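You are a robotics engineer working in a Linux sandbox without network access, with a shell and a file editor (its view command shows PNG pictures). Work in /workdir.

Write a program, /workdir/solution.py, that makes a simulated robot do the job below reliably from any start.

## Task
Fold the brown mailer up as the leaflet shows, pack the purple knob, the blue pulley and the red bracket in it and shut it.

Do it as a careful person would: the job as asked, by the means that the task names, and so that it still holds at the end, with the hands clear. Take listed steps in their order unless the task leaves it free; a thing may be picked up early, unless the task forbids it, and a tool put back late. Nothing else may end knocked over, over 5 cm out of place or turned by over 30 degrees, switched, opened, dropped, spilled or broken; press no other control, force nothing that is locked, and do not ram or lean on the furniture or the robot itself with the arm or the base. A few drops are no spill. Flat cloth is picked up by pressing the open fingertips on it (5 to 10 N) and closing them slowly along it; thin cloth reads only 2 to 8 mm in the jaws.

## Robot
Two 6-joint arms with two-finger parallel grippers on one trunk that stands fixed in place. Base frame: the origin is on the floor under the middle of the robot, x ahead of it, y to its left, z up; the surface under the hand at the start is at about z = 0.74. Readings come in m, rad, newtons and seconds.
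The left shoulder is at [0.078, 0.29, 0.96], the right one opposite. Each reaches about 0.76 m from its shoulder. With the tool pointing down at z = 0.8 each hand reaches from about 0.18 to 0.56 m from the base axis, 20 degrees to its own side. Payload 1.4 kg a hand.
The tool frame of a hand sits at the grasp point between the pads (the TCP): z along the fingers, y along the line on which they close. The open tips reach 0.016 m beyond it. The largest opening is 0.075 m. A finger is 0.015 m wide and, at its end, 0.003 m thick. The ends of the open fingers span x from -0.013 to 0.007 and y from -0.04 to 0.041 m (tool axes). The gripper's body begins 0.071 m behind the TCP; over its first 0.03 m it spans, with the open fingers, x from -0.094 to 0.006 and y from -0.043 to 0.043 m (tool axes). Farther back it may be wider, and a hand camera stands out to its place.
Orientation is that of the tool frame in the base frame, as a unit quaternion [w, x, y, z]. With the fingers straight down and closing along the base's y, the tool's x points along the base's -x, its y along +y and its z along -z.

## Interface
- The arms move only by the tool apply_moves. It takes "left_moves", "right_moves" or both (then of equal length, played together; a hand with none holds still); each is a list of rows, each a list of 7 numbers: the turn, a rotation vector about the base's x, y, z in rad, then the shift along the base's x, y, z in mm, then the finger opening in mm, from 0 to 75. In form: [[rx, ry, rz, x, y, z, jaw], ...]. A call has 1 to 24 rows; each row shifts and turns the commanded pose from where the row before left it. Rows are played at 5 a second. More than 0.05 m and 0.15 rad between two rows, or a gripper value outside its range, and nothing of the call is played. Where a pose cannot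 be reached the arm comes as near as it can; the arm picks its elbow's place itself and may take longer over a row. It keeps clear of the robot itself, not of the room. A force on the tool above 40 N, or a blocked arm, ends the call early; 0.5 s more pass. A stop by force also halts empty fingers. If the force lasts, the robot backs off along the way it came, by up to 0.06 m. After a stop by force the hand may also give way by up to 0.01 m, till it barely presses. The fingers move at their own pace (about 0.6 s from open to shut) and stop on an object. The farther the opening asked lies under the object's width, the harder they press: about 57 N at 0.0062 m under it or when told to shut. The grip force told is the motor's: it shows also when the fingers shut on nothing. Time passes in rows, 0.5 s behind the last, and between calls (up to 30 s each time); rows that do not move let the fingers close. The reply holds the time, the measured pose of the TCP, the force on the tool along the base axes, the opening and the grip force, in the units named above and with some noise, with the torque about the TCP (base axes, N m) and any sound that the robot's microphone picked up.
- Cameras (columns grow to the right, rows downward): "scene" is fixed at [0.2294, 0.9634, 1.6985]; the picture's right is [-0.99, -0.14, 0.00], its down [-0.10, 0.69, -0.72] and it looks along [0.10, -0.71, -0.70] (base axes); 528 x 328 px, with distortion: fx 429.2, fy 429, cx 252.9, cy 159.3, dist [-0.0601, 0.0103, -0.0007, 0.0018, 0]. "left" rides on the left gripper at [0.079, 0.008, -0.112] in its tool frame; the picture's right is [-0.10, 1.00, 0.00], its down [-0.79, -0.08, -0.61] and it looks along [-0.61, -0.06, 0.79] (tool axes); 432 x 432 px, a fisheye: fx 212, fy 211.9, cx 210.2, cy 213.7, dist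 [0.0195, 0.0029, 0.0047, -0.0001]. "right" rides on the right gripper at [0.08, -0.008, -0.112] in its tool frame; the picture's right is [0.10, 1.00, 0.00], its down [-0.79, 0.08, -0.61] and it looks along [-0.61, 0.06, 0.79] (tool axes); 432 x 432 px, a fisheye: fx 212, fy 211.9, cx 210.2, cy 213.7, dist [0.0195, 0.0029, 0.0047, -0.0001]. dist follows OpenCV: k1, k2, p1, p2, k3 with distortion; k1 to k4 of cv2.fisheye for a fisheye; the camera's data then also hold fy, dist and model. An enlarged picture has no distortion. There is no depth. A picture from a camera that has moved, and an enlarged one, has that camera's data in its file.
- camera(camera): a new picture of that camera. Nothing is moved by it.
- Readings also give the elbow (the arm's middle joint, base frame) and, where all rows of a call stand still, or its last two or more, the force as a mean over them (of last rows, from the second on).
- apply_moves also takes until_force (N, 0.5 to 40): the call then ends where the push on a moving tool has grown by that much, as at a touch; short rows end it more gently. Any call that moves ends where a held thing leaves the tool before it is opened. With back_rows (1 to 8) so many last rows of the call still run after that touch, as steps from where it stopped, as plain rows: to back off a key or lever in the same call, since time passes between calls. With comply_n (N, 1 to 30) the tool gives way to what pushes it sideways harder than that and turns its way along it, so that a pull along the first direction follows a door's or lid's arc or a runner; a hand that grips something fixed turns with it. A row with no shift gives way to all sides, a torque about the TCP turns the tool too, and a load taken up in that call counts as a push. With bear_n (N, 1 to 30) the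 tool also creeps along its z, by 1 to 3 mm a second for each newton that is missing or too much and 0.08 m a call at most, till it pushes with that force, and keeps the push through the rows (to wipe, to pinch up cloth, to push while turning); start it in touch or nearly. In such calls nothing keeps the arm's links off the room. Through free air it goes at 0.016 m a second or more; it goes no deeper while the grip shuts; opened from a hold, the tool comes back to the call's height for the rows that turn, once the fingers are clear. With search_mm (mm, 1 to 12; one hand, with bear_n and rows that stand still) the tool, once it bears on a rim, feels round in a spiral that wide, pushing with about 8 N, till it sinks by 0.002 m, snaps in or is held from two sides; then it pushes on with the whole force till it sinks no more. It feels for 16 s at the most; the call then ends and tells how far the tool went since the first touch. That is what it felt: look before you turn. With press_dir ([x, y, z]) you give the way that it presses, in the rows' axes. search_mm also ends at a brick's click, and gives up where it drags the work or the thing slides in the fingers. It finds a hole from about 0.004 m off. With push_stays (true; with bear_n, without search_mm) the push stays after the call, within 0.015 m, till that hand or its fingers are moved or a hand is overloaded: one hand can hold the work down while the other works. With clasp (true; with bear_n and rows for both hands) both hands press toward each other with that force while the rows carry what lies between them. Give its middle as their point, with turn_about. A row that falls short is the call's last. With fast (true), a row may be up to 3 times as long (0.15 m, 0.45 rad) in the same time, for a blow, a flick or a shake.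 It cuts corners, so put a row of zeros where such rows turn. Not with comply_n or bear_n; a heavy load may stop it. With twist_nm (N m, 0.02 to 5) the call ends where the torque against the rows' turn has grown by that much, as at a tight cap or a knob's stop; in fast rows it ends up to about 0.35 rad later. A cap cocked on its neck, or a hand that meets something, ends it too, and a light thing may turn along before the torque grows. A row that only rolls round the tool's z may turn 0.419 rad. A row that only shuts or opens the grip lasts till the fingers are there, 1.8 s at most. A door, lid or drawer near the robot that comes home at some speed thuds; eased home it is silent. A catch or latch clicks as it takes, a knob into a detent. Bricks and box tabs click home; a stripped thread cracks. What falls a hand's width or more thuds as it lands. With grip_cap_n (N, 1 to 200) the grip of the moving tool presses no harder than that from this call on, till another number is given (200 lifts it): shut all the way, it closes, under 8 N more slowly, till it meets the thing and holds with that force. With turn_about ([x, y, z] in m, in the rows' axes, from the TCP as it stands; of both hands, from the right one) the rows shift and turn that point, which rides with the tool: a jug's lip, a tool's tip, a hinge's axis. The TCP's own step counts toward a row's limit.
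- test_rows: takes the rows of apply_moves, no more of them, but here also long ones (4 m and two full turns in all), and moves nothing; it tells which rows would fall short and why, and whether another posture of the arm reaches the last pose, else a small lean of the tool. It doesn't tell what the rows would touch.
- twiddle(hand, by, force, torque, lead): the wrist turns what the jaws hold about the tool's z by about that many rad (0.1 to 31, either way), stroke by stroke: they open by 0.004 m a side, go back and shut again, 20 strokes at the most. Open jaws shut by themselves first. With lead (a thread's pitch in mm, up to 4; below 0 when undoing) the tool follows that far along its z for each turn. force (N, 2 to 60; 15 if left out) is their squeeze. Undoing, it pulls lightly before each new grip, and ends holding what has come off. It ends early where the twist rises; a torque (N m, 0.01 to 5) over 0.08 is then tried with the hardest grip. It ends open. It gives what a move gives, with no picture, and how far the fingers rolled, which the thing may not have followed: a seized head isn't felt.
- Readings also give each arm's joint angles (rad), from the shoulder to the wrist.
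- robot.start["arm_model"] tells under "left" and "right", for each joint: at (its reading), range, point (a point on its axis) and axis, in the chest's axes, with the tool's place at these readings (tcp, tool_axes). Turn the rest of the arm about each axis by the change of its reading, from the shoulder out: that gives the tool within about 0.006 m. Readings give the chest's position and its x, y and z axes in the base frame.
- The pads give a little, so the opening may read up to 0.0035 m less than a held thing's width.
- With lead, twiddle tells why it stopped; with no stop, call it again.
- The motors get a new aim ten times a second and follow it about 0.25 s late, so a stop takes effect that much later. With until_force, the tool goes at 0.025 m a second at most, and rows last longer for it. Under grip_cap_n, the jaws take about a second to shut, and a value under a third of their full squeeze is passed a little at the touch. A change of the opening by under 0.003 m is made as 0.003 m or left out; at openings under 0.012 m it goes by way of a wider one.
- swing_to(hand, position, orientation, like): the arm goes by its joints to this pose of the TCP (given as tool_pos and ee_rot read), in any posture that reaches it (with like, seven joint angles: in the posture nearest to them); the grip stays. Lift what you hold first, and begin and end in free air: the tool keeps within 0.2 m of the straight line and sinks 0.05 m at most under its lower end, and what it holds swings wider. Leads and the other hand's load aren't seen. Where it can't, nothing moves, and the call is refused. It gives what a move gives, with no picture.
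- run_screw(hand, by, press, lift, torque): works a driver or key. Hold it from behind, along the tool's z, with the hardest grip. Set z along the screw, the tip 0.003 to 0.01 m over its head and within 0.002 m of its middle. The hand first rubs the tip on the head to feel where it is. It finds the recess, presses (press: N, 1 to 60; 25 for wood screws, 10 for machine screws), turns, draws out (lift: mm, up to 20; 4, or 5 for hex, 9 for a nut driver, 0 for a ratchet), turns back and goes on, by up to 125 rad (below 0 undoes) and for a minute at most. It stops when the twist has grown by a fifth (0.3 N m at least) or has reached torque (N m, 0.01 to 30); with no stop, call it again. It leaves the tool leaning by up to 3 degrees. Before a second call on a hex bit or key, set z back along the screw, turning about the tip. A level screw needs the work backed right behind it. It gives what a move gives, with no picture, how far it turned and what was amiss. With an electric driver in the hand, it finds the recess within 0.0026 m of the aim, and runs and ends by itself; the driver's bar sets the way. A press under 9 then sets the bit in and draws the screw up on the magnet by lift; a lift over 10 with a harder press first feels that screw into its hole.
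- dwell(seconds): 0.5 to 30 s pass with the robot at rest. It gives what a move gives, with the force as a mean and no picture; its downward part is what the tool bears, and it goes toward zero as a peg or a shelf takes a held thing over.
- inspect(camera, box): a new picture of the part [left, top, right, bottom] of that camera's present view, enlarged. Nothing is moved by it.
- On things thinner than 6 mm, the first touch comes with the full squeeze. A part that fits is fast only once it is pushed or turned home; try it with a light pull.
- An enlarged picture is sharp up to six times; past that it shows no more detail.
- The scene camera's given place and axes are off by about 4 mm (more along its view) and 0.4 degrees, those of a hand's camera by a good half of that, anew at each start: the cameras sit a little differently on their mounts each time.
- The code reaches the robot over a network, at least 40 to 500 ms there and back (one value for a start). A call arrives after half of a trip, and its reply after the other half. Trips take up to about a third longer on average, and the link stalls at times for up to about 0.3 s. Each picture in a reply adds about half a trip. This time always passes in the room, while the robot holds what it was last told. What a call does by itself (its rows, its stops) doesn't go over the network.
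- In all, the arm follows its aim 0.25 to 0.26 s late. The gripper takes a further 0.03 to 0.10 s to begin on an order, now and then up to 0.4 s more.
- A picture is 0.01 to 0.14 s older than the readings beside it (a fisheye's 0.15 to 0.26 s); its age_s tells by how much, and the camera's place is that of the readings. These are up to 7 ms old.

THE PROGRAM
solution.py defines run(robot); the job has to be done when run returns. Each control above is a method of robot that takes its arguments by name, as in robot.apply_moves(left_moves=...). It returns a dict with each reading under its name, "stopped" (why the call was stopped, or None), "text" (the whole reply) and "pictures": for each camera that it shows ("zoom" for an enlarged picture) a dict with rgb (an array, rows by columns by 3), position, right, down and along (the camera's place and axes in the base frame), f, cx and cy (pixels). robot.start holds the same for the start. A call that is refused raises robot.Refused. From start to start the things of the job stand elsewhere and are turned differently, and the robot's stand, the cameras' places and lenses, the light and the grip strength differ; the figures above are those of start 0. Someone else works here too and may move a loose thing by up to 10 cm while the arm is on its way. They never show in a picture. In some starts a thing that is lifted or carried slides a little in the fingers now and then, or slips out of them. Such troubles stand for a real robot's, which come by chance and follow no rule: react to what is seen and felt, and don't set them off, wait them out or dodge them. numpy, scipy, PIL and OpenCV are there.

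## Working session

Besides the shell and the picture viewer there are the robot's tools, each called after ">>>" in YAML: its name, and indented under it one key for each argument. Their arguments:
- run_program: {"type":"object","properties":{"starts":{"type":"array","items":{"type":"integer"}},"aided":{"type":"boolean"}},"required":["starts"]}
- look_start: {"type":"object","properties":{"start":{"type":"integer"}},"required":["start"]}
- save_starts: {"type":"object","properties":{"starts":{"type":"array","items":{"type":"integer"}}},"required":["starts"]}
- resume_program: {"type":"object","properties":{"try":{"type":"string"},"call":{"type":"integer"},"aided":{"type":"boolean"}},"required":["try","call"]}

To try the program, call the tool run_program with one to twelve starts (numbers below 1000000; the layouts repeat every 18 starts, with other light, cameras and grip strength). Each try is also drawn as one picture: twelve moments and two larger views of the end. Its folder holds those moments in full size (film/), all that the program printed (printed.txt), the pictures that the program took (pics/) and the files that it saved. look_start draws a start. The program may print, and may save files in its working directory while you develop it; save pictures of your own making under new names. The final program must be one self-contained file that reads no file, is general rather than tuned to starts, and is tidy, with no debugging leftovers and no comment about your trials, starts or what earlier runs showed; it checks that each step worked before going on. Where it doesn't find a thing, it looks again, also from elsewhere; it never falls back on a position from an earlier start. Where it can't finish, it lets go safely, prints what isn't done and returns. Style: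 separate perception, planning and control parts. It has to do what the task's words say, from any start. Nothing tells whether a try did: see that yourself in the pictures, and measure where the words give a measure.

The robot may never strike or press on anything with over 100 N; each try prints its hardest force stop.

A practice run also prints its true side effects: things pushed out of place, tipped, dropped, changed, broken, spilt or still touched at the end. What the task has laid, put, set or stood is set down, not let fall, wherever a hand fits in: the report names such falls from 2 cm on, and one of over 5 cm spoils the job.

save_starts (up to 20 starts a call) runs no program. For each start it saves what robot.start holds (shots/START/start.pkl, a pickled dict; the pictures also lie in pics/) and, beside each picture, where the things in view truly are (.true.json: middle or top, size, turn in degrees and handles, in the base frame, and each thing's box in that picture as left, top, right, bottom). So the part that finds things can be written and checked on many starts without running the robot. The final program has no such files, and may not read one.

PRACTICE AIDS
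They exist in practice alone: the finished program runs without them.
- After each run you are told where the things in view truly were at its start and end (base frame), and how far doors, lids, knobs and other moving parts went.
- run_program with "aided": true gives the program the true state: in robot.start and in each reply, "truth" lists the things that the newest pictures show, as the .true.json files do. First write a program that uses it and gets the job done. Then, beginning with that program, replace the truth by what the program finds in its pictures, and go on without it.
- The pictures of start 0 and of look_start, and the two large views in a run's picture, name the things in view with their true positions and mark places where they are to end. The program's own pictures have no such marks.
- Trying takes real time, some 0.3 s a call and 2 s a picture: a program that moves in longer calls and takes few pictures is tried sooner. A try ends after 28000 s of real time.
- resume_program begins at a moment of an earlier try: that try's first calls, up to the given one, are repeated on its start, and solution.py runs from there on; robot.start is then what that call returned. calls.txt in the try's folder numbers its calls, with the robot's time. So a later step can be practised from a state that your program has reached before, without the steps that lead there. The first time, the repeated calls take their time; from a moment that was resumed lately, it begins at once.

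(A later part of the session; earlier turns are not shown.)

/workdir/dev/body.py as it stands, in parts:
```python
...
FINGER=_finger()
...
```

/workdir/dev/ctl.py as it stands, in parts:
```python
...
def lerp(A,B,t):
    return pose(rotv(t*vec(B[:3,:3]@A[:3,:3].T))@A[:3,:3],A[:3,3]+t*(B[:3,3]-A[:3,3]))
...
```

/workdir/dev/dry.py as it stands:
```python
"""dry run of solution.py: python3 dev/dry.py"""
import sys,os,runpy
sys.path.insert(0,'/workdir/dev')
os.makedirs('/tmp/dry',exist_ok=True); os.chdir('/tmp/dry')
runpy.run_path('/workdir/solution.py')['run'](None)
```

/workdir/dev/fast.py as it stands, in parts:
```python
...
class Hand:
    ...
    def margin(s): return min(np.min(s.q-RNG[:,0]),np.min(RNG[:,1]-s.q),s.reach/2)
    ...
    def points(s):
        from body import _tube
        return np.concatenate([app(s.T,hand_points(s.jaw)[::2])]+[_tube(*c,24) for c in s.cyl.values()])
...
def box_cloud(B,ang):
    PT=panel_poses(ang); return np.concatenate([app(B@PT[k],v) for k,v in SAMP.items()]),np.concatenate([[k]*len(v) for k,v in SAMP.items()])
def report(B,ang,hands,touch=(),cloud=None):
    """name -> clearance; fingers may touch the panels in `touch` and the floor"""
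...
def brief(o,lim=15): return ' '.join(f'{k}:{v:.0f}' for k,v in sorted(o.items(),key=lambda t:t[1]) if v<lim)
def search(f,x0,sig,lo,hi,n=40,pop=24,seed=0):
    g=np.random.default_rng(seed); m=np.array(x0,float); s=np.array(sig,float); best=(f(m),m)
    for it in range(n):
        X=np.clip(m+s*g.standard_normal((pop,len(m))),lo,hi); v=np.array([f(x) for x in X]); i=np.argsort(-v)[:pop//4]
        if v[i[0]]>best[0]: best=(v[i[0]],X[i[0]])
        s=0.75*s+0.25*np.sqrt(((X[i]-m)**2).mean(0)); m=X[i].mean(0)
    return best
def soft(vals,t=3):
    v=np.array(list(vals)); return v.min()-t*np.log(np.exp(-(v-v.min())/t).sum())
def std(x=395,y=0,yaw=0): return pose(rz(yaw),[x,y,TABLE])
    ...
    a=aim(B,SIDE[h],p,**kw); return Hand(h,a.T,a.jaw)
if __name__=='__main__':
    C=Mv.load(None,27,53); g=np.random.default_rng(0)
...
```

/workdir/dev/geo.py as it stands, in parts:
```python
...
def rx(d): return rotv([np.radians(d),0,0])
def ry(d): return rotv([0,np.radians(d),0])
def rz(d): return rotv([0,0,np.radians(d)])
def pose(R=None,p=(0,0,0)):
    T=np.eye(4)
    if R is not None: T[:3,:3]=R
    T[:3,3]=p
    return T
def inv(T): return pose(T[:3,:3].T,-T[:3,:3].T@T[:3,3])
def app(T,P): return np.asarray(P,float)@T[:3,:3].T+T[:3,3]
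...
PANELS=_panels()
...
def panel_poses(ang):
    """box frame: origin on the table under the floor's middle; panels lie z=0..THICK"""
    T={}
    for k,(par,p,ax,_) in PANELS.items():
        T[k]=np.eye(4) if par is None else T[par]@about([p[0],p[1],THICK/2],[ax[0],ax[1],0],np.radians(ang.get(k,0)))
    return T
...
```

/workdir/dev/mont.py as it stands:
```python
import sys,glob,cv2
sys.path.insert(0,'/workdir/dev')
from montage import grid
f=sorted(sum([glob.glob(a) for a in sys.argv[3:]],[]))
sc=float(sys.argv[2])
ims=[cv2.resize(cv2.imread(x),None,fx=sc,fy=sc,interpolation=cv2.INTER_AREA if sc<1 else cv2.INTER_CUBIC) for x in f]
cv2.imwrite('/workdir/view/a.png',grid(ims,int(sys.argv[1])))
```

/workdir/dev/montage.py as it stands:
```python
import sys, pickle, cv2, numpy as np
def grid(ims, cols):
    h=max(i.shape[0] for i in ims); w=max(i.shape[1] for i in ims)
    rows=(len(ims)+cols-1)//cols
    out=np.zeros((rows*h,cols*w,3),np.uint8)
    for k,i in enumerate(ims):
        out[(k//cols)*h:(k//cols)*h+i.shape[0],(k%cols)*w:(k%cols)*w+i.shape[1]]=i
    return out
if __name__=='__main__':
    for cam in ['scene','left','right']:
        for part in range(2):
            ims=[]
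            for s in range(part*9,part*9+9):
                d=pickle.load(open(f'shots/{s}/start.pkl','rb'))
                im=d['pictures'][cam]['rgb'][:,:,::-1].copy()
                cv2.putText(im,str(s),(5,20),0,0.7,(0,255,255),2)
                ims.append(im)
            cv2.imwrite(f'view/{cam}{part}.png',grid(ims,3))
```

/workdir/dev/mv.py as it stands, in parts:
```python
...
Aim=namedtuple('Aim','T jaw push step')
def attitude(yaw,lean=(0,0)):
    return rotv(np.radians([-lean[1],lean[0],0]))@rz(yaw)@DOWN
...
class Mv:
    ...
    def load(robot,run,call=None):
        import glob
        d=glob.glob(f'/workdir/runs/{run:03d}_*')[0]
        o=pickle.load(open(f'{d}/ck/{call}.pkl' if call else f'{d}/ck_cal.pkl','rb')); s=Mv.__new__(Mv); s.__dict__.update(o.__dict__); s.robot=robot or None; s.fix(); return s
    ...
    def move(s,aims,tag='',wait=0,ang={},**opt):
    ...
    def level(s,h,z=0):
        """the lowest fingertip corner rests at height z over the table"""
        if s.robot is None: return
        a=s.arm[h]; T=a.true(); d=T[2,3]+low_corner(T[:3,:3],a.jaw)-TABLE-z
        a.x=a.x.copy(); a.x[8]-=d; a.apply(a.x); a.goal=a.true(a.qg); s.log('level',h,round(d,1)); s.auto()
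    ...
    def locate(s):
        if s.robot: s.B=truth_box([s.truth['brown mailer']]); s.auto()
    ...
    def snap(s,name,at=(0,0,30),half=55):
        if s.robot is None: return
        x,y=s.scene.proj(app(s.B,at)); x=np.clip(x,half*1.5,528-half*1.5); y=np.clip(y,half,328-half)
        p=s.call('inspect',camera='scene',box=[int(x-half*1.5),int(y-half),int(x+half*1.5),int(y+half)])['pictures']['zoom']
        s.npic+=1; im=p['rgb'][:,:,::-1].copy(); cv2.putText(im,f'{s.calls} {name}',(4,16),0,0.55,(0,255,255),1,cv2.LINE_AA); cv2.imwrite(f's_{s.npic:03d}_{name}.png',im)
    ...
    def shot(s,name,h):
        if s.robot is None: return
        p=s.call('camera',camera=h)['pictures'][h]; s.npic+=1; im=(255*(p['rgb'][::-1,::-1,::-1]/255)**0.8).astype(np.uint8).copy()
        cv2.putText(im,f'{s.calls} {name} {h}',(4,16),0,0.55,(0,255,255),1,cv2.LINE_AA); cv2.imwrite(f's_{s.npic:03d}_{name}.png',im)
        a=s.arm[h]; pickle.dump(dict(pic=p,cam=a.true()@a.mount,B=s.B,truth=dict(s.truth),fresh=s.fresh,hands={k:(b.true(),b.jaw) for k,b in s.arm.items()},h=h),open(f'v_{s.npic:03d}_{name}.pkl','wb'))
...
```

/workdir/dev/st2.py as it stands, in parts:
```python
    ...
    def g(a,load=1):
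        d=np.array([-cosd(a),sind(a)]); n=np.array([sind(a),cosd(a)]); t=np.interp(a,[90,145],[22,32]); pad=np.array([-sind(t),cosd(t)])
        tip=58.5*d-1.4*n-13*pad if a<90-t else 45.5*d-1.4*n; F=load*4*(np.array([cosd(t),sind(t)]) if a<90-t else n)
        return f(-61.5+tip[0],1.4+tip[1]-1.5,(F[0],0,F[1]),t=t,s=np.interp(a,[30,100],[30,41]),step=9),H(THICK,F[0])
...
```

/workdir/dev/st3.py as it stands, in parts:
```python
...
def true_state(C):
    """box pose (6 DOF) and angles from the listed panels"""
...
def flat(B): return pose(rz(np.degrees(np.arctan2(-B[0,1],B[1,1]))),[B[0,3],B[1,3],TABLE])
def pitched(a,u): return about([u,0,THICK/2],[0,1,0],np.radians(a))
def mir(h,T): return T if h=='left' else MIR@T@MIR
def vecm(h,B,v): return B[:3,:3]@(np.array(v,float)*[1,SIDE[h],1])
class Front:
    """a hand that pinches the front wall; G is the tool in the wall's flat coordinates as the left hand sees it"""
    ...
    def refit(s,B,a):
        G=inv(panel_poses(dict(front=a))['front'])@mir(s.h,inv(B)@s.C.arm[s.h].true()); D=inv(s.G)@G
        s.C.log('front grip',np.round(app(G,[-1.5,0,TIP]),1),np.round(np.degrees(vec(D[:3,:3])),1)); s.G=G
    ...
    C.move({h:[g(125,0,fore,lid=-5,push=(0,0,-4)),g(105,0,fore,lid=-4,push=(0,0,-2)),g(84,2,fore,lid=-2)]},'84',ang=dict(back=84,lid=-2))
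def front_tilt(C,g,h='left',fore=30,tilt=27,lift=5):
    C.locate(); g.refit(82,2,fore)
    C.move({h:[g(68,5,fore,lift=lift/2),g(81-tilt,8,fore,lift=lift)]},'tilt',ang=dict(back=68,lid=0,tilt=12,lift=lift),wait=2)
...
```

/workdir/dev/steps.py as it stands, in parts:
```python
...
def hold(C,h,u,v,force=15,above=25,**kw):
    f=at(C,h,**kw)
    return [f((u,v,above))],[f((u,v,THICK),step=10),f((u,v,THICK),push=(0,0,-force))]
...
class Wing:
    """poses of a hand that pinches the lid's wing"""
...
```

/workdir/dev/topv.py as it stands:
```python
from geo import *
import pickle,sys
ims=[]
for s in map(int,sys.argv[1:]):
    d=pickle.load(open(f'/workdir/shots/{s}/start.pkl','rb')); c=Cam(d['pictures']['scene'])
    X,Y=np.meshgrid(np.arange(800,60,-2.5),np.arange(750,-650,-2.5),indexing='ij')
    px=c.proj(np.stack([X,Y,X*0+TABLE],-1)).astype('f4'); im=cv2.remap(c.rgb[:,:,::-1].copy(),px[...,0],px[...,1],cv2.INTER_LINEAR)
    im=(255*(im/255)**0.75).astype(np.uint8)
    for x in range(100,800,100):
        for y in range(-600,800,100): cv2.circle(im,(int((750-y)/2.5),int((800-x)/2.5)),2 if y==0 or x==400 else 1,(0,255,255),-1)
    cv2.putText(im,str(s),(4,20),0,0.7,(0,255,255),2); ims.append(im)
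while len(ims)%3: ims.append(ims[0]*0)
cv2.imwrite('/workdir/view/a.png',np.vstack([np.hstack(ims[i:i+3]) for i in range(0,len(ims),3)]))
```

```bash
cd /workdir; cat > /tmp/s1.py <<'E'
import sys; sys.path.insert(0,'/workdir/dev')
from st3 import *
from fast import *
C=Mv.load(None,40,53); g=Wing(C,'left',182)
plat=lambda P:np.hypot(np.maximum(P[:,0]-160,0),np.maximum(P[:,2]-850,0)).min()
for yaw in (20,35,50):
 for X in (380,410):
  for Y in (-50,30):
    for lidw,lift in ((54,5),(46,5)):
        B=std(X,Y,yaw); H=Hand('left',g(lidw,8,30,lift=lift,B=B).T,3); tilt=68-lidw
        L=B@pose(None,[0,0,lift]); E=app(inv(B)@L@pitched(tilt,61.5),[-120,-48,1.4]); out=[]
        for t in (45,55):
            R=ry(-t)@rx(-15)@rz(-90)@DOWN; m=[]
            for du in (-12,28):
                F=Hand('right',B@mir('right',pose(R,np.array([E[0]+du,48,E[2]])-R@[-1.5,0,TIP])),40); P=F.points()
                m.append((plat(P),F.margin()))
            out.append((t,round(min(a for a,b in m)),round(min(b for a,b in m))))
        P,lab=box_cloud(L@pitched(tilt,61.5),dict(back=68)); i=(P[:,0]-0.45*(P[:,2]-740)).argmax()
        print(yaw,X,Y,lidw,'wing',round(H.margin()),round(plat(H.points())),np.round(H.q).astype(int),out,np.round(P[i]),lab[i])
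E
python3 /tmp/s1.py; python3 dev/topv.py 0 13 5 11 2 7 >/dev/null 2>&1; ls view
```

```text
20 380 -50 54 wing 30 197 [  8  37 103  15  32 -20] [(45, 0, -3), (55, 0, -12)] [ 569. -126.  871.] wingR
20 380 -50 46 wing 26 212 [  6  45  93  25  28 -20] [(45, 1, 1), (55, 0, -7)] [609. -48. 907.] tuck
20 380 30 54 wing 27 197 [ -3  40  96  37  29 -41] [(45, 0, 13), (55, 0, 8)] [569. -46. 871.] wingR
20 380 30 46 wing 24 212 [ -5  49  83  50  26 -43] [(45, 1, 15), (55, 0, 9)] [609.  32. 907.] tuck
20 410 -50 54 wing 29 227 [  7  42  93  20  31 -20] [(45, 15, 2), (55, 7, -3)] [ 599. -126.  871.] wingR
20 410 -50 46 wing 26 242 [  6  51  81  31  28 -21] [(45, 24, 5), (55, 15, -3)] [639. -48. 907.] tuck
20 410 30 54 wing 27 227 [ -3  45  86  42  29 -40] [(45, 15, 16), (55, 7, 11)] [599. -46. 871.] wingR
20 410 30 46 wing 24 242 [ -4  56  71  55  26 -42] [(45, 24, 19), (55, 15, 12)] [639.  32. 907.] tuck
35 380 -50 54 wing 38 121 [  7  23 131 -16  40   1] [(45, 10, 0), (55, 4, -7)] [ 552. -197.  748.] innerR
35 380 -50 46 wing 32 133 [  4  29 125 -12  34   3] [(45, 18, 3), (55, 11, -6)] [ 552. -197.  748.] innerR
35 380 30 54 wing 30 121 [ -7  23 126   4  32 -18] [(45, 10, 9), (55, 4, 2)] [ 552. -117.  748.] innerR
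35 380 30 46 wing 26 133 [ -9  31 118  13  28 -19] [(45, 18, 11), (55, 11, 4)] [ 552. -117.  748.] innerR
35 410 -50 54 wing 38 151 [  7  27 123 -12  40   0] [(45, 40, 6), (55, 34, 0)] [ 582. -197.  748.] innerR
35 410 -50 46 wing 32 163 [  4  34 117  -8  34   2] [(45, 48, 9), (55, 41, 1)] [ 582. -197.  748.] innerR
35 410 30 54 wing 30 151 [ -6  28 119   6  32 -17] [(45, 40, 14), (55, 34, 7)] [ 582. -117.  748.] innerR
35 410 30 46 wing 26 163 [ -8  36 110  15  28 -18] [(45, 48, 17), (55, 41, 9)] [ 582. -117.  748.] innerR
50 380 -50 54 wing 22 52 [ 11  11 153 -39  54  18] [(45, 50, -14), (55, 45, -15)] [ 584. -148.  748.] innerR
50 380 -50 46 wing 25 61 [  6  19 150 -41  46  22] [(45, 56, -12), (55, 50, -13)] [ 584. -148.  748.] innerR
50 380 30 54 wing 24 52 [ -7  10 151 -24  40   2] [(45, 50, 9), (55, 45, 9)] [584. -68. 748.] innerR
50 380 30 46 wing 29 61 [-11  18 146 -20  34   3] [(45, 56, 10), (55, 50, 11)] [584. -68. 748.] innerR
50 410 -50 54 wing 29 81 [ 10  16 146 -36  53  18] [(45, 80, -15), (55, 75, -15)] [ 614. -148.  748.] innerR
50 410 -50 46 wing 32 91 [  5  23 143 -37  45  21] [(45, 86, -13), (55, 80, -13)] [ 614. -148.  748.] innerR
50 410 30 54 wing 31 81 [ -6  15 144 -22  41   3] [(45, 80, 6), (55, 75, 7)] [614. -68. 748.] innerR
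50 410 30 46 wing 33 91 [-10  22 139 -19  35   4] [(45, 86, 7), (55, 80, 8)] [614. -68. 748.] innerR
a.png
b.png
left0.png
left1.png
rect_raw.png
right0.png
right1.png
scene0.png
scene1.png
```

View /workdir/view/a.png

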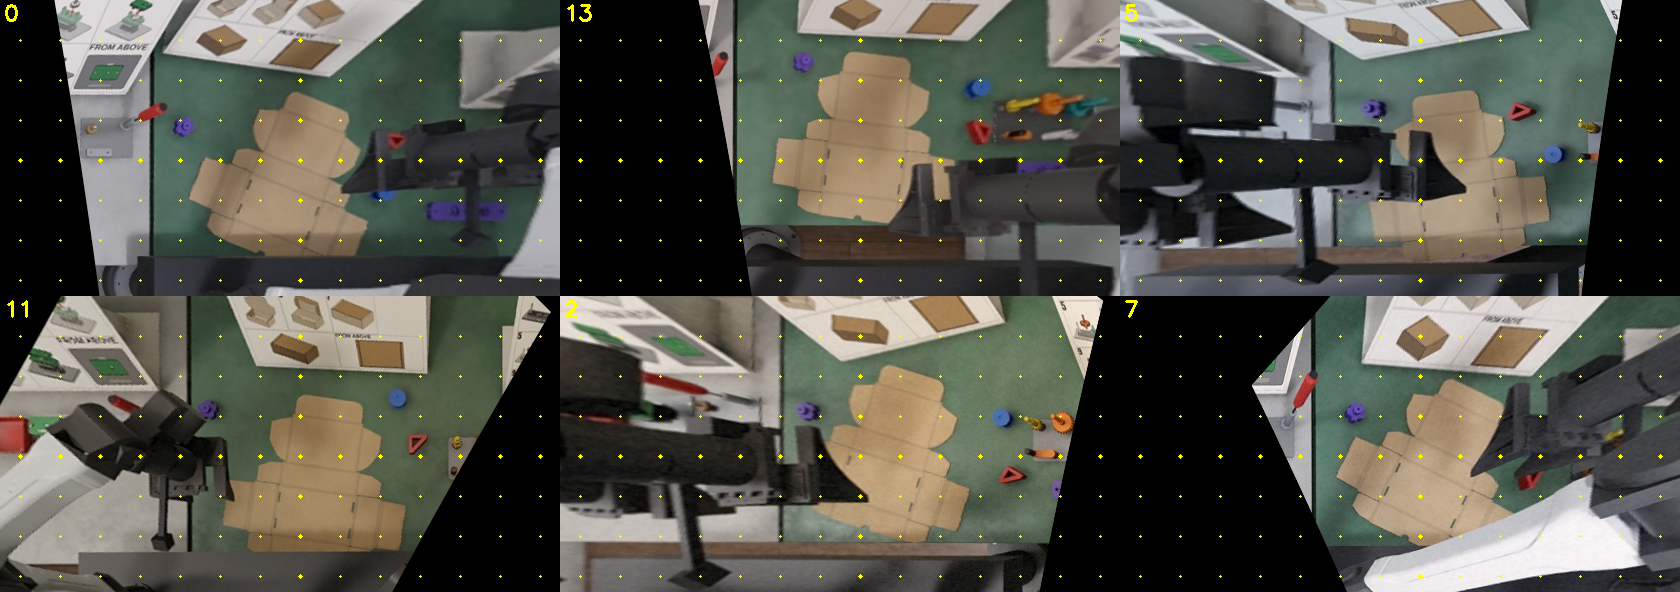

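```bash
cd /workdir; cat > /tmp/s1.py <<'E'
import sys; sys.path.insert(0,'/workdir/dev')
from st3 import *
from fast import *
C=Mv.load(None,40,53); g=Wing(C,'left',182)
plat=lambda P:np.hypot(np.maximum(P[:,0]-160,0),np.maximum(P[:,2]-850,0)).min()
for yaw in (0,12,24):
 for X in (385,):
  for Y in (-30,50):
    for lidw,lift in ((54,100),(54,130),(46,80),(46,110)):
        B=std(X,Y,yaw); H=Hand('left',g(lidw,8,30,lift=lift,B=B).T,3); tilt=68-lidw
        L=B@pose(None,[0,0,lift]); E=app(inv(B)@L@pitched(tilt,61.5),[-120,-48,1.4]); out=[]
        for t in (50,60):
            R=ry(-t)@rx(-15)@rz(-90)@DOWN; m=[]
            for du in (-12,28):
                F=Hand('right',B@mir('right',pose(R,np.array([E[0]+du,48,E[2]])-R@[-1.5,0,TIP])),46); P=F.points()
                m.append((plat(P),F.margin(),P[P[:,2]<1000][:,0].min()))
            out.append((t,*[round(min(a[i] for a in m)) for i in range(3)]))
        P,lab=box_cloud(L@pitched(tilt,61.5),dict(back=68)); i=(P[:,0]-0.45*(P[:,2]-740)).argmax()
        print(yaw,X,Y,lidw,lift,'wing',round(H.margin()),np.round(H.q).astype(int),out,np.round(P[i]),lab[i])
E
python3 /tmp/s1.py
```

```text
0 385 -30 54 100 wing -13 [  9  72  14 101  29 -56] [(50, 43, 25, 88), (60, 25, 19, 55)] [ 581.  -91. 1027.] tuck
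0 385 -30 54 130 wing -16 [  9  69  14 104  29 -56] [(50, 73, 29, 115), (60, 55, 23, 55)] [ 581.  -91. 1057.] tuck
0 385 -30 46 80 wing -21 [  9  77  14 105  27 -58] [(50, 47, 25, 95), (60, 30, 20, 63)] [606. -91. 986.] tuck
0 385 -30 46 110 wing -25 [  9  74  14 108  27 -58] [(50, 77, 30, 138), (60, 60, 24, 80)] [ 606.  -91. 1016.] tuck
0 385 50 54 100 wing -27 [  0  73  14 115  31 -74] [(50, 43, 43, 88), (60, 25, 35, 55)] [ 581.  -11. 1027.] tuck
0 385 50 54 130 wing -30 [  0  70  14 118  31 -74] [(50, 73, 45, 115), (60, 55, 35, 55)] [ 581.  -11. 1057.] tuck
0 385 50 46 80 wing -30 [  0  78  14 118  31 -74] [(50, 47, 43, 95), (60, 30, 36, 63)] [606. -11. 986.] tuck
0 385 50 46 110 wing -33 [  0  75  14 121  31 -74] [(50, 77, 46, 138), (60, 60, 36, 80)] [ 606.  -11. 1016.] tuck
12 385 -30 54 100 wing 27 [  6  42  70  58  29 -37] [(50, 47, 13, 108), (60, 30, 5, 55)] [ 589.  -65. 1022.] tuck
12 385 -30 54 130 wing 23 [  6  41  64  65  29 -37] [(50, 75, 18, 130), (60, 58, 10, 74)] [ 589.  -65. 1052.] tuck
12 385 -30 46 80 wing 18 [  5  54  57  68  26 -39] [(50, 54, 14, 116), (60, 36, 6, 68)] [614. -52. 985.] tuck
12 385 -30 46 110 wing 13 [  5  53  51  75  26 -39] [(50, 81, 19, 146), (60, 65, 11, 100)] [ 614.  -52. 1015.] tuck
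12 385 50 54 100 wing 7 [ -4  48  59  81  29 -58] [(50, 47, 28, 108), (60, 30, 22, 68)] [ 589.   15. 1022.] tuck
12 385 50 54 130 wing 0 [ -4  48  53  88  29 -58] [(50, 75, 32, 130), (60, 58, 25, 74)] [ 589.   15. 1052.] tuck
12 385 50 46 80 wing -6 [ -4  62  42  94  28 -60] [(50, 54, 29, 116), (60, 36, 23, 74)] [614.  28. 985.] tuck
12 385 50 46 110 wing -14 [ -4  63  33 102  28 -60] [(50, 81, 33, 146), (60, 65, 26, 100)] [ 614.   28. 1015.] tuck
24 385 -30 54 100 wing 30 [  4  24 100  30  32 -18] [(50, 55, 7, 139), (60, 35, -3, 62)] [ 525. -207.  843.] innerR
24 385 -30 54 130 wing 30 [  4  22  96  37  32 -18] [(50, 84, 13, 151), (60, 64, 3, 107)] [ 525. -207.  873.] innerR
24 385 -30 46 80 wing 26 [  2  33  94  34  28 -19] [(50, 61, 9, 146), (60, 41, -1, 68)] [594. -86. 932.] wingR
24 385 -30 46 110 wing 26 [  2  31  90  40  28 -19] [(50, 90, 15, 159), (60, 70, 4, 133)] [594. -86. 962.] wingR
24 385 50 54 100 wing 27 [ -7  28  91  53  29 -41] [(50, 55, 19, 139), (60, 35, 11, 76)] [ 525. -127.  843.] innerR
24 385 50 54 130 wing 27 [ -7  27  86  60  29 -41] [(50, 84, 23, 151), (60, 64, 14, 107)] [ 525. -127.  873.] innerR
24 385 50 46 80 wing 24 [ -8  40  83  61  26 -43] [(50, 61, 21, 146), (60, 41, 12, 82)] [594.  -6. 932.] wingR
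24 385 50 46 110 wing 22 [ -8  38  79  66  26 -43] [(50, 90, 25, 159), (60, 70, 16, 133)] [594.  -6. 962.] wingR
```

```bash
cd /workdir; python3 - <<'E'
s=open('dev/st3.py').read()
i=s.index('def front_tilt')
s=s[:i]+'''def front_tilt(C,g,h='left',fore=30,lift=120,air=pose(rz(18),[385,10,TABLE])):
    C.locate(); g.refit(82,2,fore); C.touch=('wingL','lid'); C.ang=dict(back=80)
    C.move({h:[g(68,5,fore,lift=20),g(62,7,fore,lift=50),g(54,8,fore,lift=lift,B=air,step=20)]},'tilt',ang=dict(back=68,lid=0,tilt=14,lift=lift),wait=2); C.B=air
def front_pinch(C,g,h='left',fore=30,t=50,lift=120,goal=pose(None,[395,-20,TABLE])):
    o=OTHER[h]; f=Front(C,o); C.touch=('wingL','lid','front'); air=C.B
    B,A=(air@pose(None,[0,0,lift])@pitched(14,61.5),{}) if C.robot is None else true_state(C)[:2]
    tilt=np.degrees(np.arcsin(-B[2,0])); level=B@inv(pitched(tilt,61.5)); C.B=flat(level); C.log('air',tilt,inv(air)@level)
    E=app(inv(C.B)@B@panel_poses(A)['front'],[-120,SIDE[o]*48,1.4]); R=ry(-t)@rx(-15)@rz(-90)@DOWN
    k=lambda du,dz,step=30:Aim(C.B@mir(o,pose(R,np.array([E[0]+du,48,E[2]+dz])-R@[-1.5,0,TIP])),46,np.zeros(3),step)
    C.move({o:[k(-25,25),k(-16,2),k(28,0,step=10)]},'fork'); C.snap('fork',at=(0,0,180),half=70)
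    T=f(90-t-26,level@pitched(26,61.5))
    C.move({o:[T._replace(T=lerp(k(28,0).T,T.T,0.7),jaw=40),T._replace(jaw=12),T]},'pinch',wait=3,ang=dict(tilt=26,front=14,back=80))
    if C.robot: B,A,e=true_state(C); f.refit(B,A['front'])
    D=inv(air@pose(None,[0,0,lift]))@level; L=[];F=[]
    for w in np.linspace(0,1,15)[1:]:
        Bw=lerp(air,goal,np.interp(w,[.3,.9],[0,1])); z=lift*np.interp(w,[.3,1],[1,0]); th=np.interp(w,[0,1],[54,80])
        L.append(g(th,np.interp(w,[0,1],[8,3]),fore,lift=z,B=Bw,step=40)); F.append(f(np.interp(w,[0,.3,.8],[14,50,90]),Bw@pose(None,[0,0,z])@D@pitched(80-th,61.5),step=40))
    C.move({h:L,o:F},'down',ang=dict(front=90,tilt=0,lift=0)); C.B=goal
    C.move({o:[F[-1]._replace(push=np.array([0,0,-8.]))]},'press')
    T=L[-1]._replace(jaw=30,step=20); C.move({h:[T,T,T._replace(T=T.T@pose(None,[0,0,-60]))]},'free')
    if C.robot: B,A,e=true_state(C); f.refit(B,A['front'])
    C.move({o:[f(90),f(90,push=(0,0,-12))]},'placed'); C.snap('placed',at=(0,0,80),half=70); C.locate()
    return f
'''
open('dev/st3.py','w').write(s)
E
cat > solution.py <<'E'
import sys; sys.path.insert(0,'/workdir/dev')
from st3 import *
def run(robot):
    C=Mv.load(robot,40,52); g=Wing(C,'left',179.9); g.dv=4.6; front_tilt(C,g); front_pinch(C,g)
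E
Q=1 python3 dev/dry.py
```

```text
tilt n12 [-1, 30, 84, 54, 28, -41]
fork n20 [51, -9, 149, -5, 99, -66]
pinch n8 [49, -10, 142, 3, 97, -67]
down n18 l.palm/wingL:-6@12 l.rail-/tuck:-6@14 [10, 38, 93, 34, 30, -67] [36, 33, 108, 36, 76, -49]
press n2 [36, 33, 108, 36, 76, -49]
free n6 [3, 37, 86, 54, 30, -81]
placed n4 [36, 33, 108, 36, 76, -49]
```

>>> resume_program:
  try: "040_start13"
  call: 52
  aided: true

```text
start 13: the program ran to its end; ended at 105 s after 12 calls; force stops 0; side effects: mailer front is still touched; picture: runs/041_start13/film.png
truly, at the start (base frame, m): brown mailer middle [0.369, -0.002, 0.741], turned -97.0 degrees; purple knob middle [0.638, 0.151, 0.75], turned -125.0 degrees; brown mailer inside top [0.373, -0.003, 0.743], turned -97.0 degrees; blue pulley middle [0.572, -0.274, 0.75], turned 41.0 degrees; red bracket middle [0.464, -0.272, 0.75], turned 70.0 degrees; brown mailer left front ear middle [0.296, 0.13, 0.741], turned to -0.0 degrees (shut 90.0, open 0.0); brown mailer front wall middle [0.28, 0.009, 0.741], turned to 0.0 degrees (shut 90.0, open 0.0); bearing plate middle [0.37, -0.47, 0.744], turned -90.0 degrees; brown mailer left outer wall middle [0.385, 0.124, 0.741], turned to 0.0 degrees (shut 90.0, open 0.0); brown mailer left wall top middle [0.389, 0.157, 0.741], turned to 0.0 degrees (shut 90.0, open 0.0); brown mailer left inner wall middle [0.393, 0.188, 0.741], turned to 0.0 degrees (shut 90.0, open 0.0); spacer tube middle [0.456, -0.502, 0.763], turned -90.0 degrees; spacer tube middle [0.456, -0.45, 0.763], turned -90.0 degrees; brown mailer left back ear middle [0.473, 0.108, 0.741], turned to 0.0 degrees (shut 90.0, open 0.0); brown mailer right front ear middle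 [0.266, -0.113, 0.741], turned to -0.0 degrees (shut 90.0, open 0.0); brown mailer back wall middle [0.459, -0.013, 0.741], turned to -0.0 degrees (shut 90.0, open 0.0)
truly, at the end (base frame, m): brown mailer middle [0.409, -0.02, 0.741], turned -90.0 degrees; purple knob middle [0.638, 0.151, 0.75], turned -125.0 degrees; brown mailer inside top [0.413, -0.02, 0.743], turned -90.0 degrees; blue pulley middle [0.572, -0.274, 0.75], turned 41.0 degrees; red bracket middle [0.464, -0.272, 0.75], turned 70.0 degrees; brown mailer front wall middle [0.346, -0.02, 0.77], turned to 86.9 degrees (shut 90.0, open 0.0); brown mailer left lid wing middle [0.493, 0.089, 0.859], turned to 7.1 degrees (shut 90.0, open 0.0); brown mailer right front ear middle [0.346, -0.142, 0.769], turned to -1.5 degrees (shut 90.0, open 0.0); brown mailer right outer wall middle [0.41, -0.147, 0.742], turned to 0.3 degrees (shut 90.0, open 0.0); brown mailer left back ear middle [0.476, 0.103, 0.768], turned to -1.1 degrees (shut 90.0, open 0.0); brown mailer right wall top middle [0.41, -0.18, 0.742], turned to 0.5 degrees (shut 90.0, open 0.0); brown mailer back wall middle [0.477, -0.019, 0.77], turned to 77.6 degrees (shut 90.0, open 0.0); brown mailer right back ear middle [0.477, -0.142, 0.769], turned to 0.2 degrees (shut 90.0, open 0.0); brown mailer left inner wall middle [0.408, 0.172, 0.742], turned to -0.0 degrees (shut 90.0, open 0.0); brown mailer left wall top middle [0.408, 0.14, 0.742], turned to 0.0 degrees (shut 90.0, open 0.0); brown mailer right inner wall middle [0.41, -0.212, 0.743], turned to 0.3 degrees (shut 90.0, open 0.0)
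truly, parts that move: brown mailer left front ear turns from 90 (shut) to 0 (open) degrees: -0 at the start, -0 to -0 on the way, 0 at the end; brown mailer front wall turns from 90 (shut) to 0 (open) degrees: 0 at the start, 0 to 90.6 on the way, 86.9 at the end; brown mailer left outer wall turns from 90 (shut) to 0 (open) degrees: 0 at the start, 0 to 0.1 on the way, 0 at the end; brown mailer left wall top turns from 90 (shut) to 0 (open) degrees: 0 at the start, 0 to 0 on the way, 0 at the end; brown mailer left inner wall turns from 90 (shut) to 0 (open) degrees: 0 at the start, 0 to 0 on the way, -0 at the end; brown mailer left back ear turns from 90 (shut) to 0 (open) degrees: 0 at the start, -8.2 to 0 on the way, -1.1 at the end; brown mailer right front ear turns from 90 (shut) to 0 (open) degrees: -0 at the start, -1.5 to 0.4 on the way, -1.5 at the end; brown mailer back wall turns from 90 (shut) to 0 (open) degrees: -0 at the start, -0 to 139.9 on the way, 77.6 at the end
```

```bash
cd /workdir; R=$(ls -d runs/*|tail -1); cat $R/log.txt; python3 dev/mont.py 2 1.0 "$R/s_*.png"
```

```text
[52 t83] refit 183.0 3.5 [-0. -1.  3.]
[53 t86] tilt l:e(0,2,-6) F(4,1,-0) w2.2 front=0 back=68 wingL=0 box(7,26,21) tilt14
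[53 t86] air 12.08427068120311 [[  0.995  -0.103   0.014  10.934]
 [  0.103   0.987  -0.122   2.297]
 [ -0.002   0.123   0.992 101.763]
 [  0.      0.      0.      1.   ]]
[54 t91] fork r:e(-1,1,-1) F(-4,-0,1)  box(2,-1,0) tilt14
[56 t94] pinch r:e(3,-0,7) F(-1,1,-1) w2.5 front=6 back=85 wingL=-2 box(10,-6,2) tilt32
[56 t94] front grip [-95.6  41.3   0.4] [1.  2.6 0.1]
[57 t98] down l:e(5,-5,5) F(-2,1,-0) r(-2,-2,-0) w2.2 r:e(8,-7,24) F(0,-2,19) r(-2,-1,-0) w2.5 front=90 back=82 fearR=-2 box(3,-48,-18) tilt2
[59 t100] press r:e(11,-3,24) F(-3,-2,23) r(-1,-3,-1) w2.5  box(24,-7,5) tilt3
[61 t102] free l:e(-0,-1,-0) F(-1,-0,0) front=88 back=80 wingL=7 box(24,-7,5) 
[61 t102] front grip [-95.1  38.9   0.6] [-0.3 -5.7  0.6]
[63 t104] placed r:e(13,-1,0) F(1,0,12) r(-0,-3,0) w2.5 back=78 box(14,0,0) 
```

View /workdir/view/a.png

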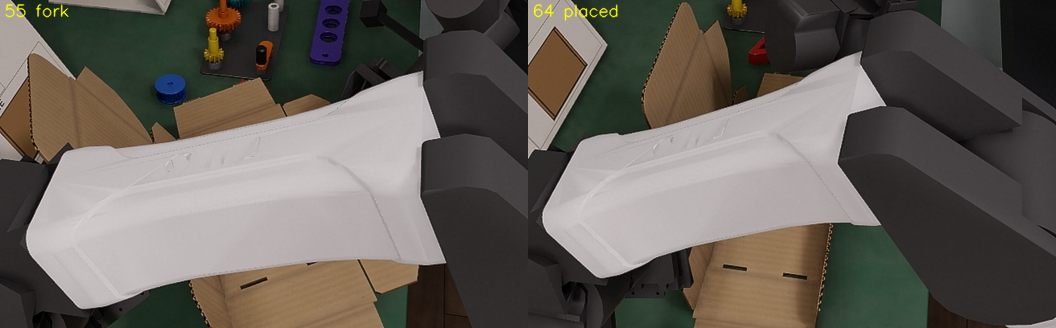

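```bash
cd /workdir; cat > dev/st4.py <<'E'
from st3 import *
from body import FINGER
def _edges():
    z=np.arange(16,-41,-2.); zs=[16,8,0,-10,-20,-30,-41][::-1]; b=np.interp(z,zs,[-7,-15,-23,-32,-42,-52,-70][::-1]); t=np.interp(z,zs,[2.5,4,5.5,9,13,18,22][::-1])
    return np.array([(x,y,zz) for zz,bb,tt in zip(z,b,t) for x in np.linspace(bb,5,6) for y in (0,tt)])
EDGES=_edges()
def inside(P,poly):
    a=poly; d=np.roll(poly,-1,0)-a; w=P[:,None,:2]-a
    return (((w[...,1]<0)!=(w[...,1]<d[:,1]))&(w[...,0]<d[:,0]*w[...,1]/np.where(d[:,1]==0,1e-9,d[:,1]))).sum(1)%2==1
def against(panel,ang,spot,R,jaw=0,finger=0,gap=0):
    """tool pose (box frame, left-hand view) whose finger touches the panel's underside, the tip over `spot`"""
    F=panel_poses(ang)[panel]; T=pose(R,app(F,[*spot,0])-R@[-1.5,finger*jaw/2,TIP]); f=EDGES+[0,jaw/2,0]
    P=app(inv(F)@T,np.concatenate([f*[1,s,1] for s in ((finger,) if finger else (1,-1))])); d=P[inside(P,PANELS[panel][3]),2].max()
    return pose(None,-(d+gap)*F[:3,2])@T
def A_(C,h,T,jaw=0,push=(0,0,0),step=14): return Aim(C.B@mir(h,T),jaw,vecm(h,C.B,push),step)
E
cat > /tmp/s2.py <<'E'
import sys; sys.path.insert(0,'/workdir/dev')
from st4 import *
from fast import *
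B=std(395,0)
class CC: pass
C=CC(); C.B=B
def best(tag,panel,ang,spot,x0,hold,touch,jaw=0,finger=0,free=(1,1,1),w=(0.03,0.05,0.05)):
    cl=box_cloud(B,ang)
    def ev(x):
        H=Hand('left',B@against(panel,ang,spot,attitude(x[0],x[1:]),jaw,finger),jaw); o=report(B,ang,[H,hold],touch=touch,cloud=cl)
        return {k:(v-10 if k[:2]=='hh' else v*1.5 if 'joint' in k else v) for k,v in o.items() if k[0]!='r'},H
    sc=lambda x:min(soft(ev(x)[0].values()),22)-np.sum(np.array(w)*np.abs(x-np.array(x0)))
    v,x=search(sc,x0,np.array([25,10,10])*free,[-120,-50,-20],[100,30,60],n=12,pop=16); o,H=ev(x)
    print(tag,np.round(x),brief(o,22),np.round(H.q).astype(int))
if __name__=='__main__':
  for v,side in ((42,15),(65,25)):
    f=Front(C,'right',v,side); hold=Hand('right',f(84).T,3); print('holder',v,side,np.round(hold.q))
    for a,x0 in ((0,(0,-20,10)),(90,(0,-10,20)),(125,(0,0,20)),(155,(0,0,20))):
        best(f'fear{a}','fearL',dict(front=84,back=78,fearL=a),(-61.5-28,95+42),x0,hold,('fearL',))
    for a,x0 in ((0,(0,0,35)),(45,(0,-10,35)),(90,(-30,-15,30)),(125,(-60,-20,30)),(155,(-70,-20,30))):
        best(f'bear{a}','bearL',dict(front=84,back=78,fearL=80,bearL=a),(61.5+22,95+42),x0,hold,('bearL',))
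E
time python3 /tmp/s2.py
```

```text
holder 42 15 [ 45.  28. 116.  21.  84. -45.]
fear0 [  0. -10.  11.]  [ 26  18 134  14  84  27]
fear90 [  0. -10.  20.]  [ 23  28 119  16  76  25]
fear125 [ 6. -8. 22.]  [ 25  30 117  15  73  33]
fear155 [-2. -5. 40.] l.f+/front:21 l.f-/front:21 [ 21  33 123   3  56  26]
bear0 [ 1.  1. 46.]  [ 4 59 78 41 44  6]
bear45 [  7. -18.  42.]  [  7  37 119  -3  52  23]
bear90 [-74. -15.  40.]  [ 19  28 126  -5  59 -46]
bear125 [-101.  -12.   49.] l.f-/fearL:18 l.rail-/wingL:20 [ 20  31 128 -13  50 -68]
bear155 [-33. -38.  31.] l.rail-/wingL:15 l.f+/lid:17 l.palm/wingL:18 l.rail+/lid:18 l.f-/back:19 hh.palm:20 [ 29  31 131 -31  83   0]
holder 65 25 [ 38.  22. 128.  10.  74. -50.]
fear0 [  0. -10.  11.]  [ 26  18 134  14  84  27]
fear90 [  0. -10.  20.]  [ 23  28 119  16  76  25]
fear125 [ -0. -10.  20.]  [ 26  30 117  16  76  28]
fear155 [-3. -6. 18.] l.f-/front:20 l.f+/front:21 [ 30  32 112  22  77  29]
bear0 [ 1.  1. 46.]  [ 4 59 78 41 44  6]
bear45 [  7. -18.  42.]  [  7  37 119  -3  52  23]
bear90 [-78. -15.  35.]  [ 21  27 125  -1  64 -50]
bear125 [-120.  -12.   27.]  [ 30  29 120   6  73 -86]
bear155 [-77. -22.  30.] l.rail+/fearL:19 l.f-/back:20 hh.palm:21 l.rail-/wingL:21 l.f+/back:21 l.palm/fearL:22 [ 30  32 120  -7  75 -43]
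real	0m16.249s
user	0m15.781s
sys	0m0.102s
```

```bash
cd /workdir; cat > /tmp/s3.py <<'E'
exec(open('/tmp/s2.py').read().split("if __name__")[0])
f=Front(C,'right',60,22); hold=Hand('right',f(86).T,3); base=dict(front=86,back=80,fearL=90,bearL=90); tch=('innerL','outerL','topL','fearL','bearL')
for u in (-10,-35):
  print('u',u)
  for a,x0 in ((25,(0,-10,50)),(60,(0,-10,45)),(90,(0,-10,30))): best(f'outer{a}','innerL',dict(base,outerL=a),(u,205),x0,hold,tch)
  for t,i,J,x0 in ((45,0,20,(0,-10,25)),(90,0,60,(0,-10,20)),(90,30,60,(0,-10,10)),(90,55,36,(0,-10,0)),(90,90,9,(0,-10,0))):
    best(f'top{t} inner{i}','innerL',dict(base,outerL=90,topL=t,innerL=i),(u,203),x0,hold,tch,J,-1,w=(0.3,0.05,0.3))
E
time python3 /tmp/s3.py
```

```text
u -10
outer25 [  0. -10.  50.]  [ -7  37 119  19  39  -5]
outer60 [  0. -10.  45.]  [  2  24 120  21  46   8]
outer90 [  0. -10.  30.]  [ 17  20 114  26  65  22]
top45 inner0 [  0. -20.  25.]  [ 25  17 124  10  76  29]
top90 inner0 [  0. -22.  21.]  [ 27  22 125   4  82  30]
top90 inner30 [ -1. -21.  11.]  [ 31  26 121  10  91  30]
top90 inner55 [  1. -19.   0.]  [ 35  32 111  21 100  34]
top90 inner90 [ -0. -21.  -2.]  [ 35  32 114  18 104  33]
u -35
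outer25 [  0. -10.  50.]  [ -8  34 125  16  39  -6]
outer60 [  0. -10.  45.]  [  3  20 127  18  46   9]
outer90 [  0. -10.  30.]  [ 19  15 121  24  65  23]
top45 inner0 [  0. -10.  25.]  [ 25  19 118  22  72  28]
top90 inner0 [  0. -10.  20.]  [ 27  25 118  18  77  29]
top90 inner30 [-0. -8. 14.]  [ 28  30 114  23  81  29]
top90 inner55 [-1. -7.  1.]  [ 33  35 104  34  93  32]
top90 inner90 [-0. -7.  1.] l.f+/front:22 l.f-/front:22 [ 32  35 106  32  93  32]
real	0m13.510s
user	0m13.550s
sys	0m0.056s
```

```bash
cd /workdir; cat >> dev/st4.py <<'E'
def table(keys,x):
    K=np.array(keys,float); return [np.interp(x,K[:,0],K[:,i]) for i in range(1,K.shape[1])]
def sync(C,f=None):
    if C.robot is None: return
    B,A,e=true_state(C); C.B=flat(B); C.ang={**C.ang,'front':A['front'],'back':A['back']}
    if f: f.refit(B,A['front'])
def side_ang(C,h,**kw): return {(k+('L' if h=='left' else 'R') if k not in('front','back','lid','tuck') else k):v for k,v in kw.items()}
def ears(C,h,top=152):
    W=dict(front=C.ang['front'],back=C.ang['back']); S=lambda **k:side_ang(C,h,**k); p=at(C,h)
    def e(name,a,F=1.5,step=14):
        keys=[(0,0,-20,12),(90,0,-10,20),(155,0,-4,24)] if name=='fear' else [(0,0,0,46),(45,-10,-14,42),(90,-60,-16,35),(155,-80,-22,30)]
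        y,lu,lv=table(keys,a); ang=dict(W,**{name+'L':a}); T=against(name+'L',ang,(-61.5-28 if name=='fear' else 61.5+22,95+41),attitude(y,(lu,lv)))
        return A_(C,h,T,0,F*panel_poses(ang)[name+'L'][:3,2],step)
    up=lambda A,d,step=30:A._replace(T=pose(None,vecm(h,C.B,d))@A.T,push=np.zeros(3),step=step)
    C.touch=tuple(S(fear=0)); s=e('fear',-18,0)
    C.move({h:[p((-20,215,110),lean=(-15,35)),up(s,(0,10,55)),s]},'f0')
    C.move({h:[e('fear',a) for a in(0,20,40,60,80,100)]},'f100',ang=S(fear=100))
    C.move({h:[e('fear',a) for a in(118,135,top)]},'fover',ang=S(fear=top),wait=10)
    s=e('fear',95,0); C.move({h:[e('fear',125,0),s,up(s,(0,12,45))]},'foff',ang=S(fear=85))
    C.touch=tuple(S(bear=0)); s=e('bear',-20,0)
    C.move({h:[p((0,175,70),lean=(-5,40)),up(s,(0,45,10)),s]},'b0')
    C.move({h:[e('bear',a) for a in(0,20,40,60,80,100)]},'b100',ang=S(bear=100))
    C.move({h:[e('bear',a) for a in(118,135,top)]},'bover',ang=S(bear=top),wait=10)
    s=e('bear',95,0); C.move({h:[e('bear',125,0),s,up(s,(-10,30,35))]},'boff',ang=S(bear=85))
def flap(C,h,f,wall=86,u=-22,lift=50):
    o=OTHER[h]; S=lambda **k:side_ang(C,h,**k); C.touch=tuple(S(inner=0,outer=0,top=0,fear=0,bear=0)); p=at(C,h); down=(0,0,-12)
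    def k(a,t=0,i=0,lv=50,d=42,J=0,F=0,gap=None,step=12):
        ang=dict(outerL=a,topL=t,innerL=i); R=attitude(0,(np.interp(a+t,[60,135],[-10,-18]),lv)); PT=panel_poses(ang)
        for _ in range(1 if gap is None else 4):
            T=against('innerL',ang,(u,163+d),R,J,-1)
            if gap is not None:
                P=app(T,(EDGES+[0,J/2,0])); P=P[P[:,2]<max(60,P[:,2].min()+1)]; J=float(np.clip(J+(99.7+gap-P[:,1].min())/cosd(lv),0,74))
        return A_(C,h,T,J,F*PT['innerL'][:3,2],step)
    C.move({h:[p((u-10,250,45),lean=(-10,50)),p((u-10,240,5),lean=(-10,50))],o:[f(wall),f(wall,pose(None,[0,0,lift])@C.B,step=20)]},'lift',ang=dict(tilt=23,front=wall-23))
    C.move({h:[p((u-10,205,5),lean=(-10,50),step=10)]},'under')
    C.move({h:[k(17),k(21),k(25),k(28)],o:[f(wall,pose(None,[0,0,lift*w])@C.B,step=20) for w in(.7,.35,0)]+[f(wall,push=down)]},'down',ang=S(tilt=0,front=wall,outer=28) if 0 else {**S(outer=28),'tilt':0,'front':wall})
    C.move({h:[k(a,lv=np.interp(a,[30,60,90],[50,45,30]),F=1) for a in(40,52,64,77,90)]},'up',ang=S(outer=90)); C.shot('up',o)
    C.move({h:[k(90,20,lv=28,F=2.5),k(90,45,lv=25,J=25,F=3),k(90,68,lv=23,J=50,F=3,gap=20)],o:[f(90,push=down)]},'t68',ang=S(top=68))
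    C.move({h:[k(90,90,lv=20,J=60,F=3,gap=10)]},'t90',ang=S(top=90)); C.shot('t90',o)
    C.move({h:[k(90,90,15,lv=15,J=60,F=3,gap=3,step=6),k(90,90,32,lv=9,J=50,F=3,gap=0,step=6)]},'i32',ang=S(inner=32))
    C.move({h:[k(90,90,47,lv=3,J=40,F=2,gap=0,step=5),k(90,90,62,lv=0,J=30,F=1,gap=0,step=5)]},'i62',ang=S(inner=62)); C.shot('i62',o)
    E=k(90,90,90,lv=0,J=10,gap=0,step=5)
    C.move({h:[k(90,90,76,lv=0,J=20,gap=0,step=5),E,E._replace(jaw=0)]},'shut',ang=S(inner=90),wait=4); C.log(C.r['text'][-300:]); C.shot('shut',o)
    C.move({h:[E._replace(jaw=30)]},'open',wait=4)
E
cat > solution.py <<'E'
import sys; sys.path.insert(0,'/workdir/dev')
from st4 import *
def run(robot):
    C=Mv.load(robot,41,64); f=Front(C,'right'); B,A,e=true_state(C); f.refit(B,A['front']); C.B=flat(B); C.ang=dict(front=85,back=78)
    C.move({'right':[f(85),f(85,push=(0,0,-12))]},'hold'); sync(C)
    ears(C,'left'); sync(C); flap(C,'left',f)
E
Q=1 python3 dev/dry.py
```

```text
hold n4 [36, 31, 110, 31, 75, -50]
f0 n21 l.platR:-3@20 r.f-/front:2@0 l.plat:5@20 [36, 14, 143, -4, 92, 34]
f100 n11 r.f-/front:2@0 l.platR:4@0 [27, 30, 116, 12, 76, 28]
fover n13 r.f-/front:2@0 [30, 33, 113, 14, 71, 31]
foff n6 r.f-/front:2@0 [25, 23, 115, 21, 76, 26]
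b0 n12 r.f-/front:2@0 [8, 60, 75, 32, 44, 9]
b100 n17 l.f+/wingL:-4@10 r.f-/front:2@0 [26, 29, 122, -8, 67, -32]
bover n14 hh.palm:-4@4 r.f-/front:2@0 [33, 32, 119, -11, 78, -43]
boff n6 r.f-/front:2@0 hh.palm:2@0 [21, 20, 125, 1, 64, -35]
lift n13 r.f-/front:0@8 [-11, 41, 123, 12, 39, -12] [36, 26, 105, 43, 75, -51]
under n4 r.f-/front:2@0 [-5, 39, 127, 2, 39, -2]
down n5 r.f-/front:-3@0 [-3, 33, 125, 8, 39, 0] [36, 32, 109, 33, 75, -51]
up n15 r.f-/front:2@0 [22, 16, 121, 15, 68, 26]
t68 n7 r.f+/front:-2@0 [29, 20, 124, 5, 79, 30] [35, 35, 104, 38, 72, -52]
t90 n2 r.f+/front:-2@0 hh.rail-:14@1 [31, 23, 122, 4, 82, 31]
i32 n4 r.f+/front:-2@0 hh.rail-:3@3 [36, 28, 115, 12, 93, 34]
i62 n4 hh.j5:-2@3 r.f+/front:-2@0 [39, 33, 110, 19, 101, 36]
shut n9 r.f+/front:-2@0 hh.j5:0@0 [38, 33, 112, 17, 101, 35]
open n6 r.f+/front:-2@0 hh.j5:7@0 [38, 33, 112, 17, 101, 35]
```

```bash
cd /workdir; python3 - <<'E'
s=open('dev/st4.py').read()
s=s.replace("[(0,0,-20,12),(90,0,-10,20),(155,0,-4,24)]","[(0,0,-10,14),(90,0,-10,20),(155,0,-4,24)]")
s=s.replace("[(0,0,0,46),(45,-10,-14,42),(90,-60,-16,35),(155,-80,-22,30)]","[(0,0,0,46),(45,0,-18,44),(70,-20,-22,42),(100,-65,-20,38),(155,-85,-20,36)]")
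s=s.replace("[60,135],[-10,-18]","[60,135],[-10,-14]")
open('dev/st4.py','w').write(s)
E
cat > solution.py <<'E'
import sys; sys.path.insert(0,'/workdir/dev')
from st4 import *
def run(robot):
    C=Mv.load(robot,41,64); B,A,e=true_state(C); C.B=flat(B); C.ang=dict(front=85,back=78); f=Front(C,'right',40,26,25)
    C.move({'right':[f(85,push=(0,0,-12))]},'hold'); sync(C,f)
    ears(C,'left'); sync(C); flap(C,'left',f,u=-26)
E
Q=1 python3 dev/dry.py | sed 's/r.f.\/front:[-0-9@]* //'
```

```text
hold n2 [33, 28, 118, 22, 69, -52]
f0 n21 [32, 18, 136, 6, 83, 32]
f100 n11 [27, 30, 116, 12, 76, 28]
fover n13 [30, 33, 113, 14, 71, 31]
foff n6 [25, 23, 115, 21, 76, 26]
b0 n12 [8, 60, 75, 32, 44, 9]
b100 n18 l.rail-/wingL:3@14 [25, 28, 128, -17, 66, -33]
bover n16 [31, 32, 121, -15, 71, -48]
boff n7 [19, 19, 131, -9, 62, -30]
lift n13 [-11, 40, 124, 12, 39, -13] [33, 22, 112, 34, 68, -52]
under n4 [-5, 39, 128, 1, 39, -2]
down n5 [-3, 33, 126, 7, 39, 0] [33, 29, 117, 23, 68, -52]
up n15 [22, 16, 120, 16, 67, 25]
t68 n7 [28, 22, 120, 10, 76, 29] [32, 31, 112, 29, 66, -53]
t90 n2 [30, 25, 119, 9, 80, 31]
i32 n4 [35, 30, 112, 17, 91, 34]
i62 n4 [38, 34, 107, 24, 99, 36]
shut n9 [37, 34, 109, 22, 98, 35]
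open n6 [37, 34, 109, 22, 98, 35]
```

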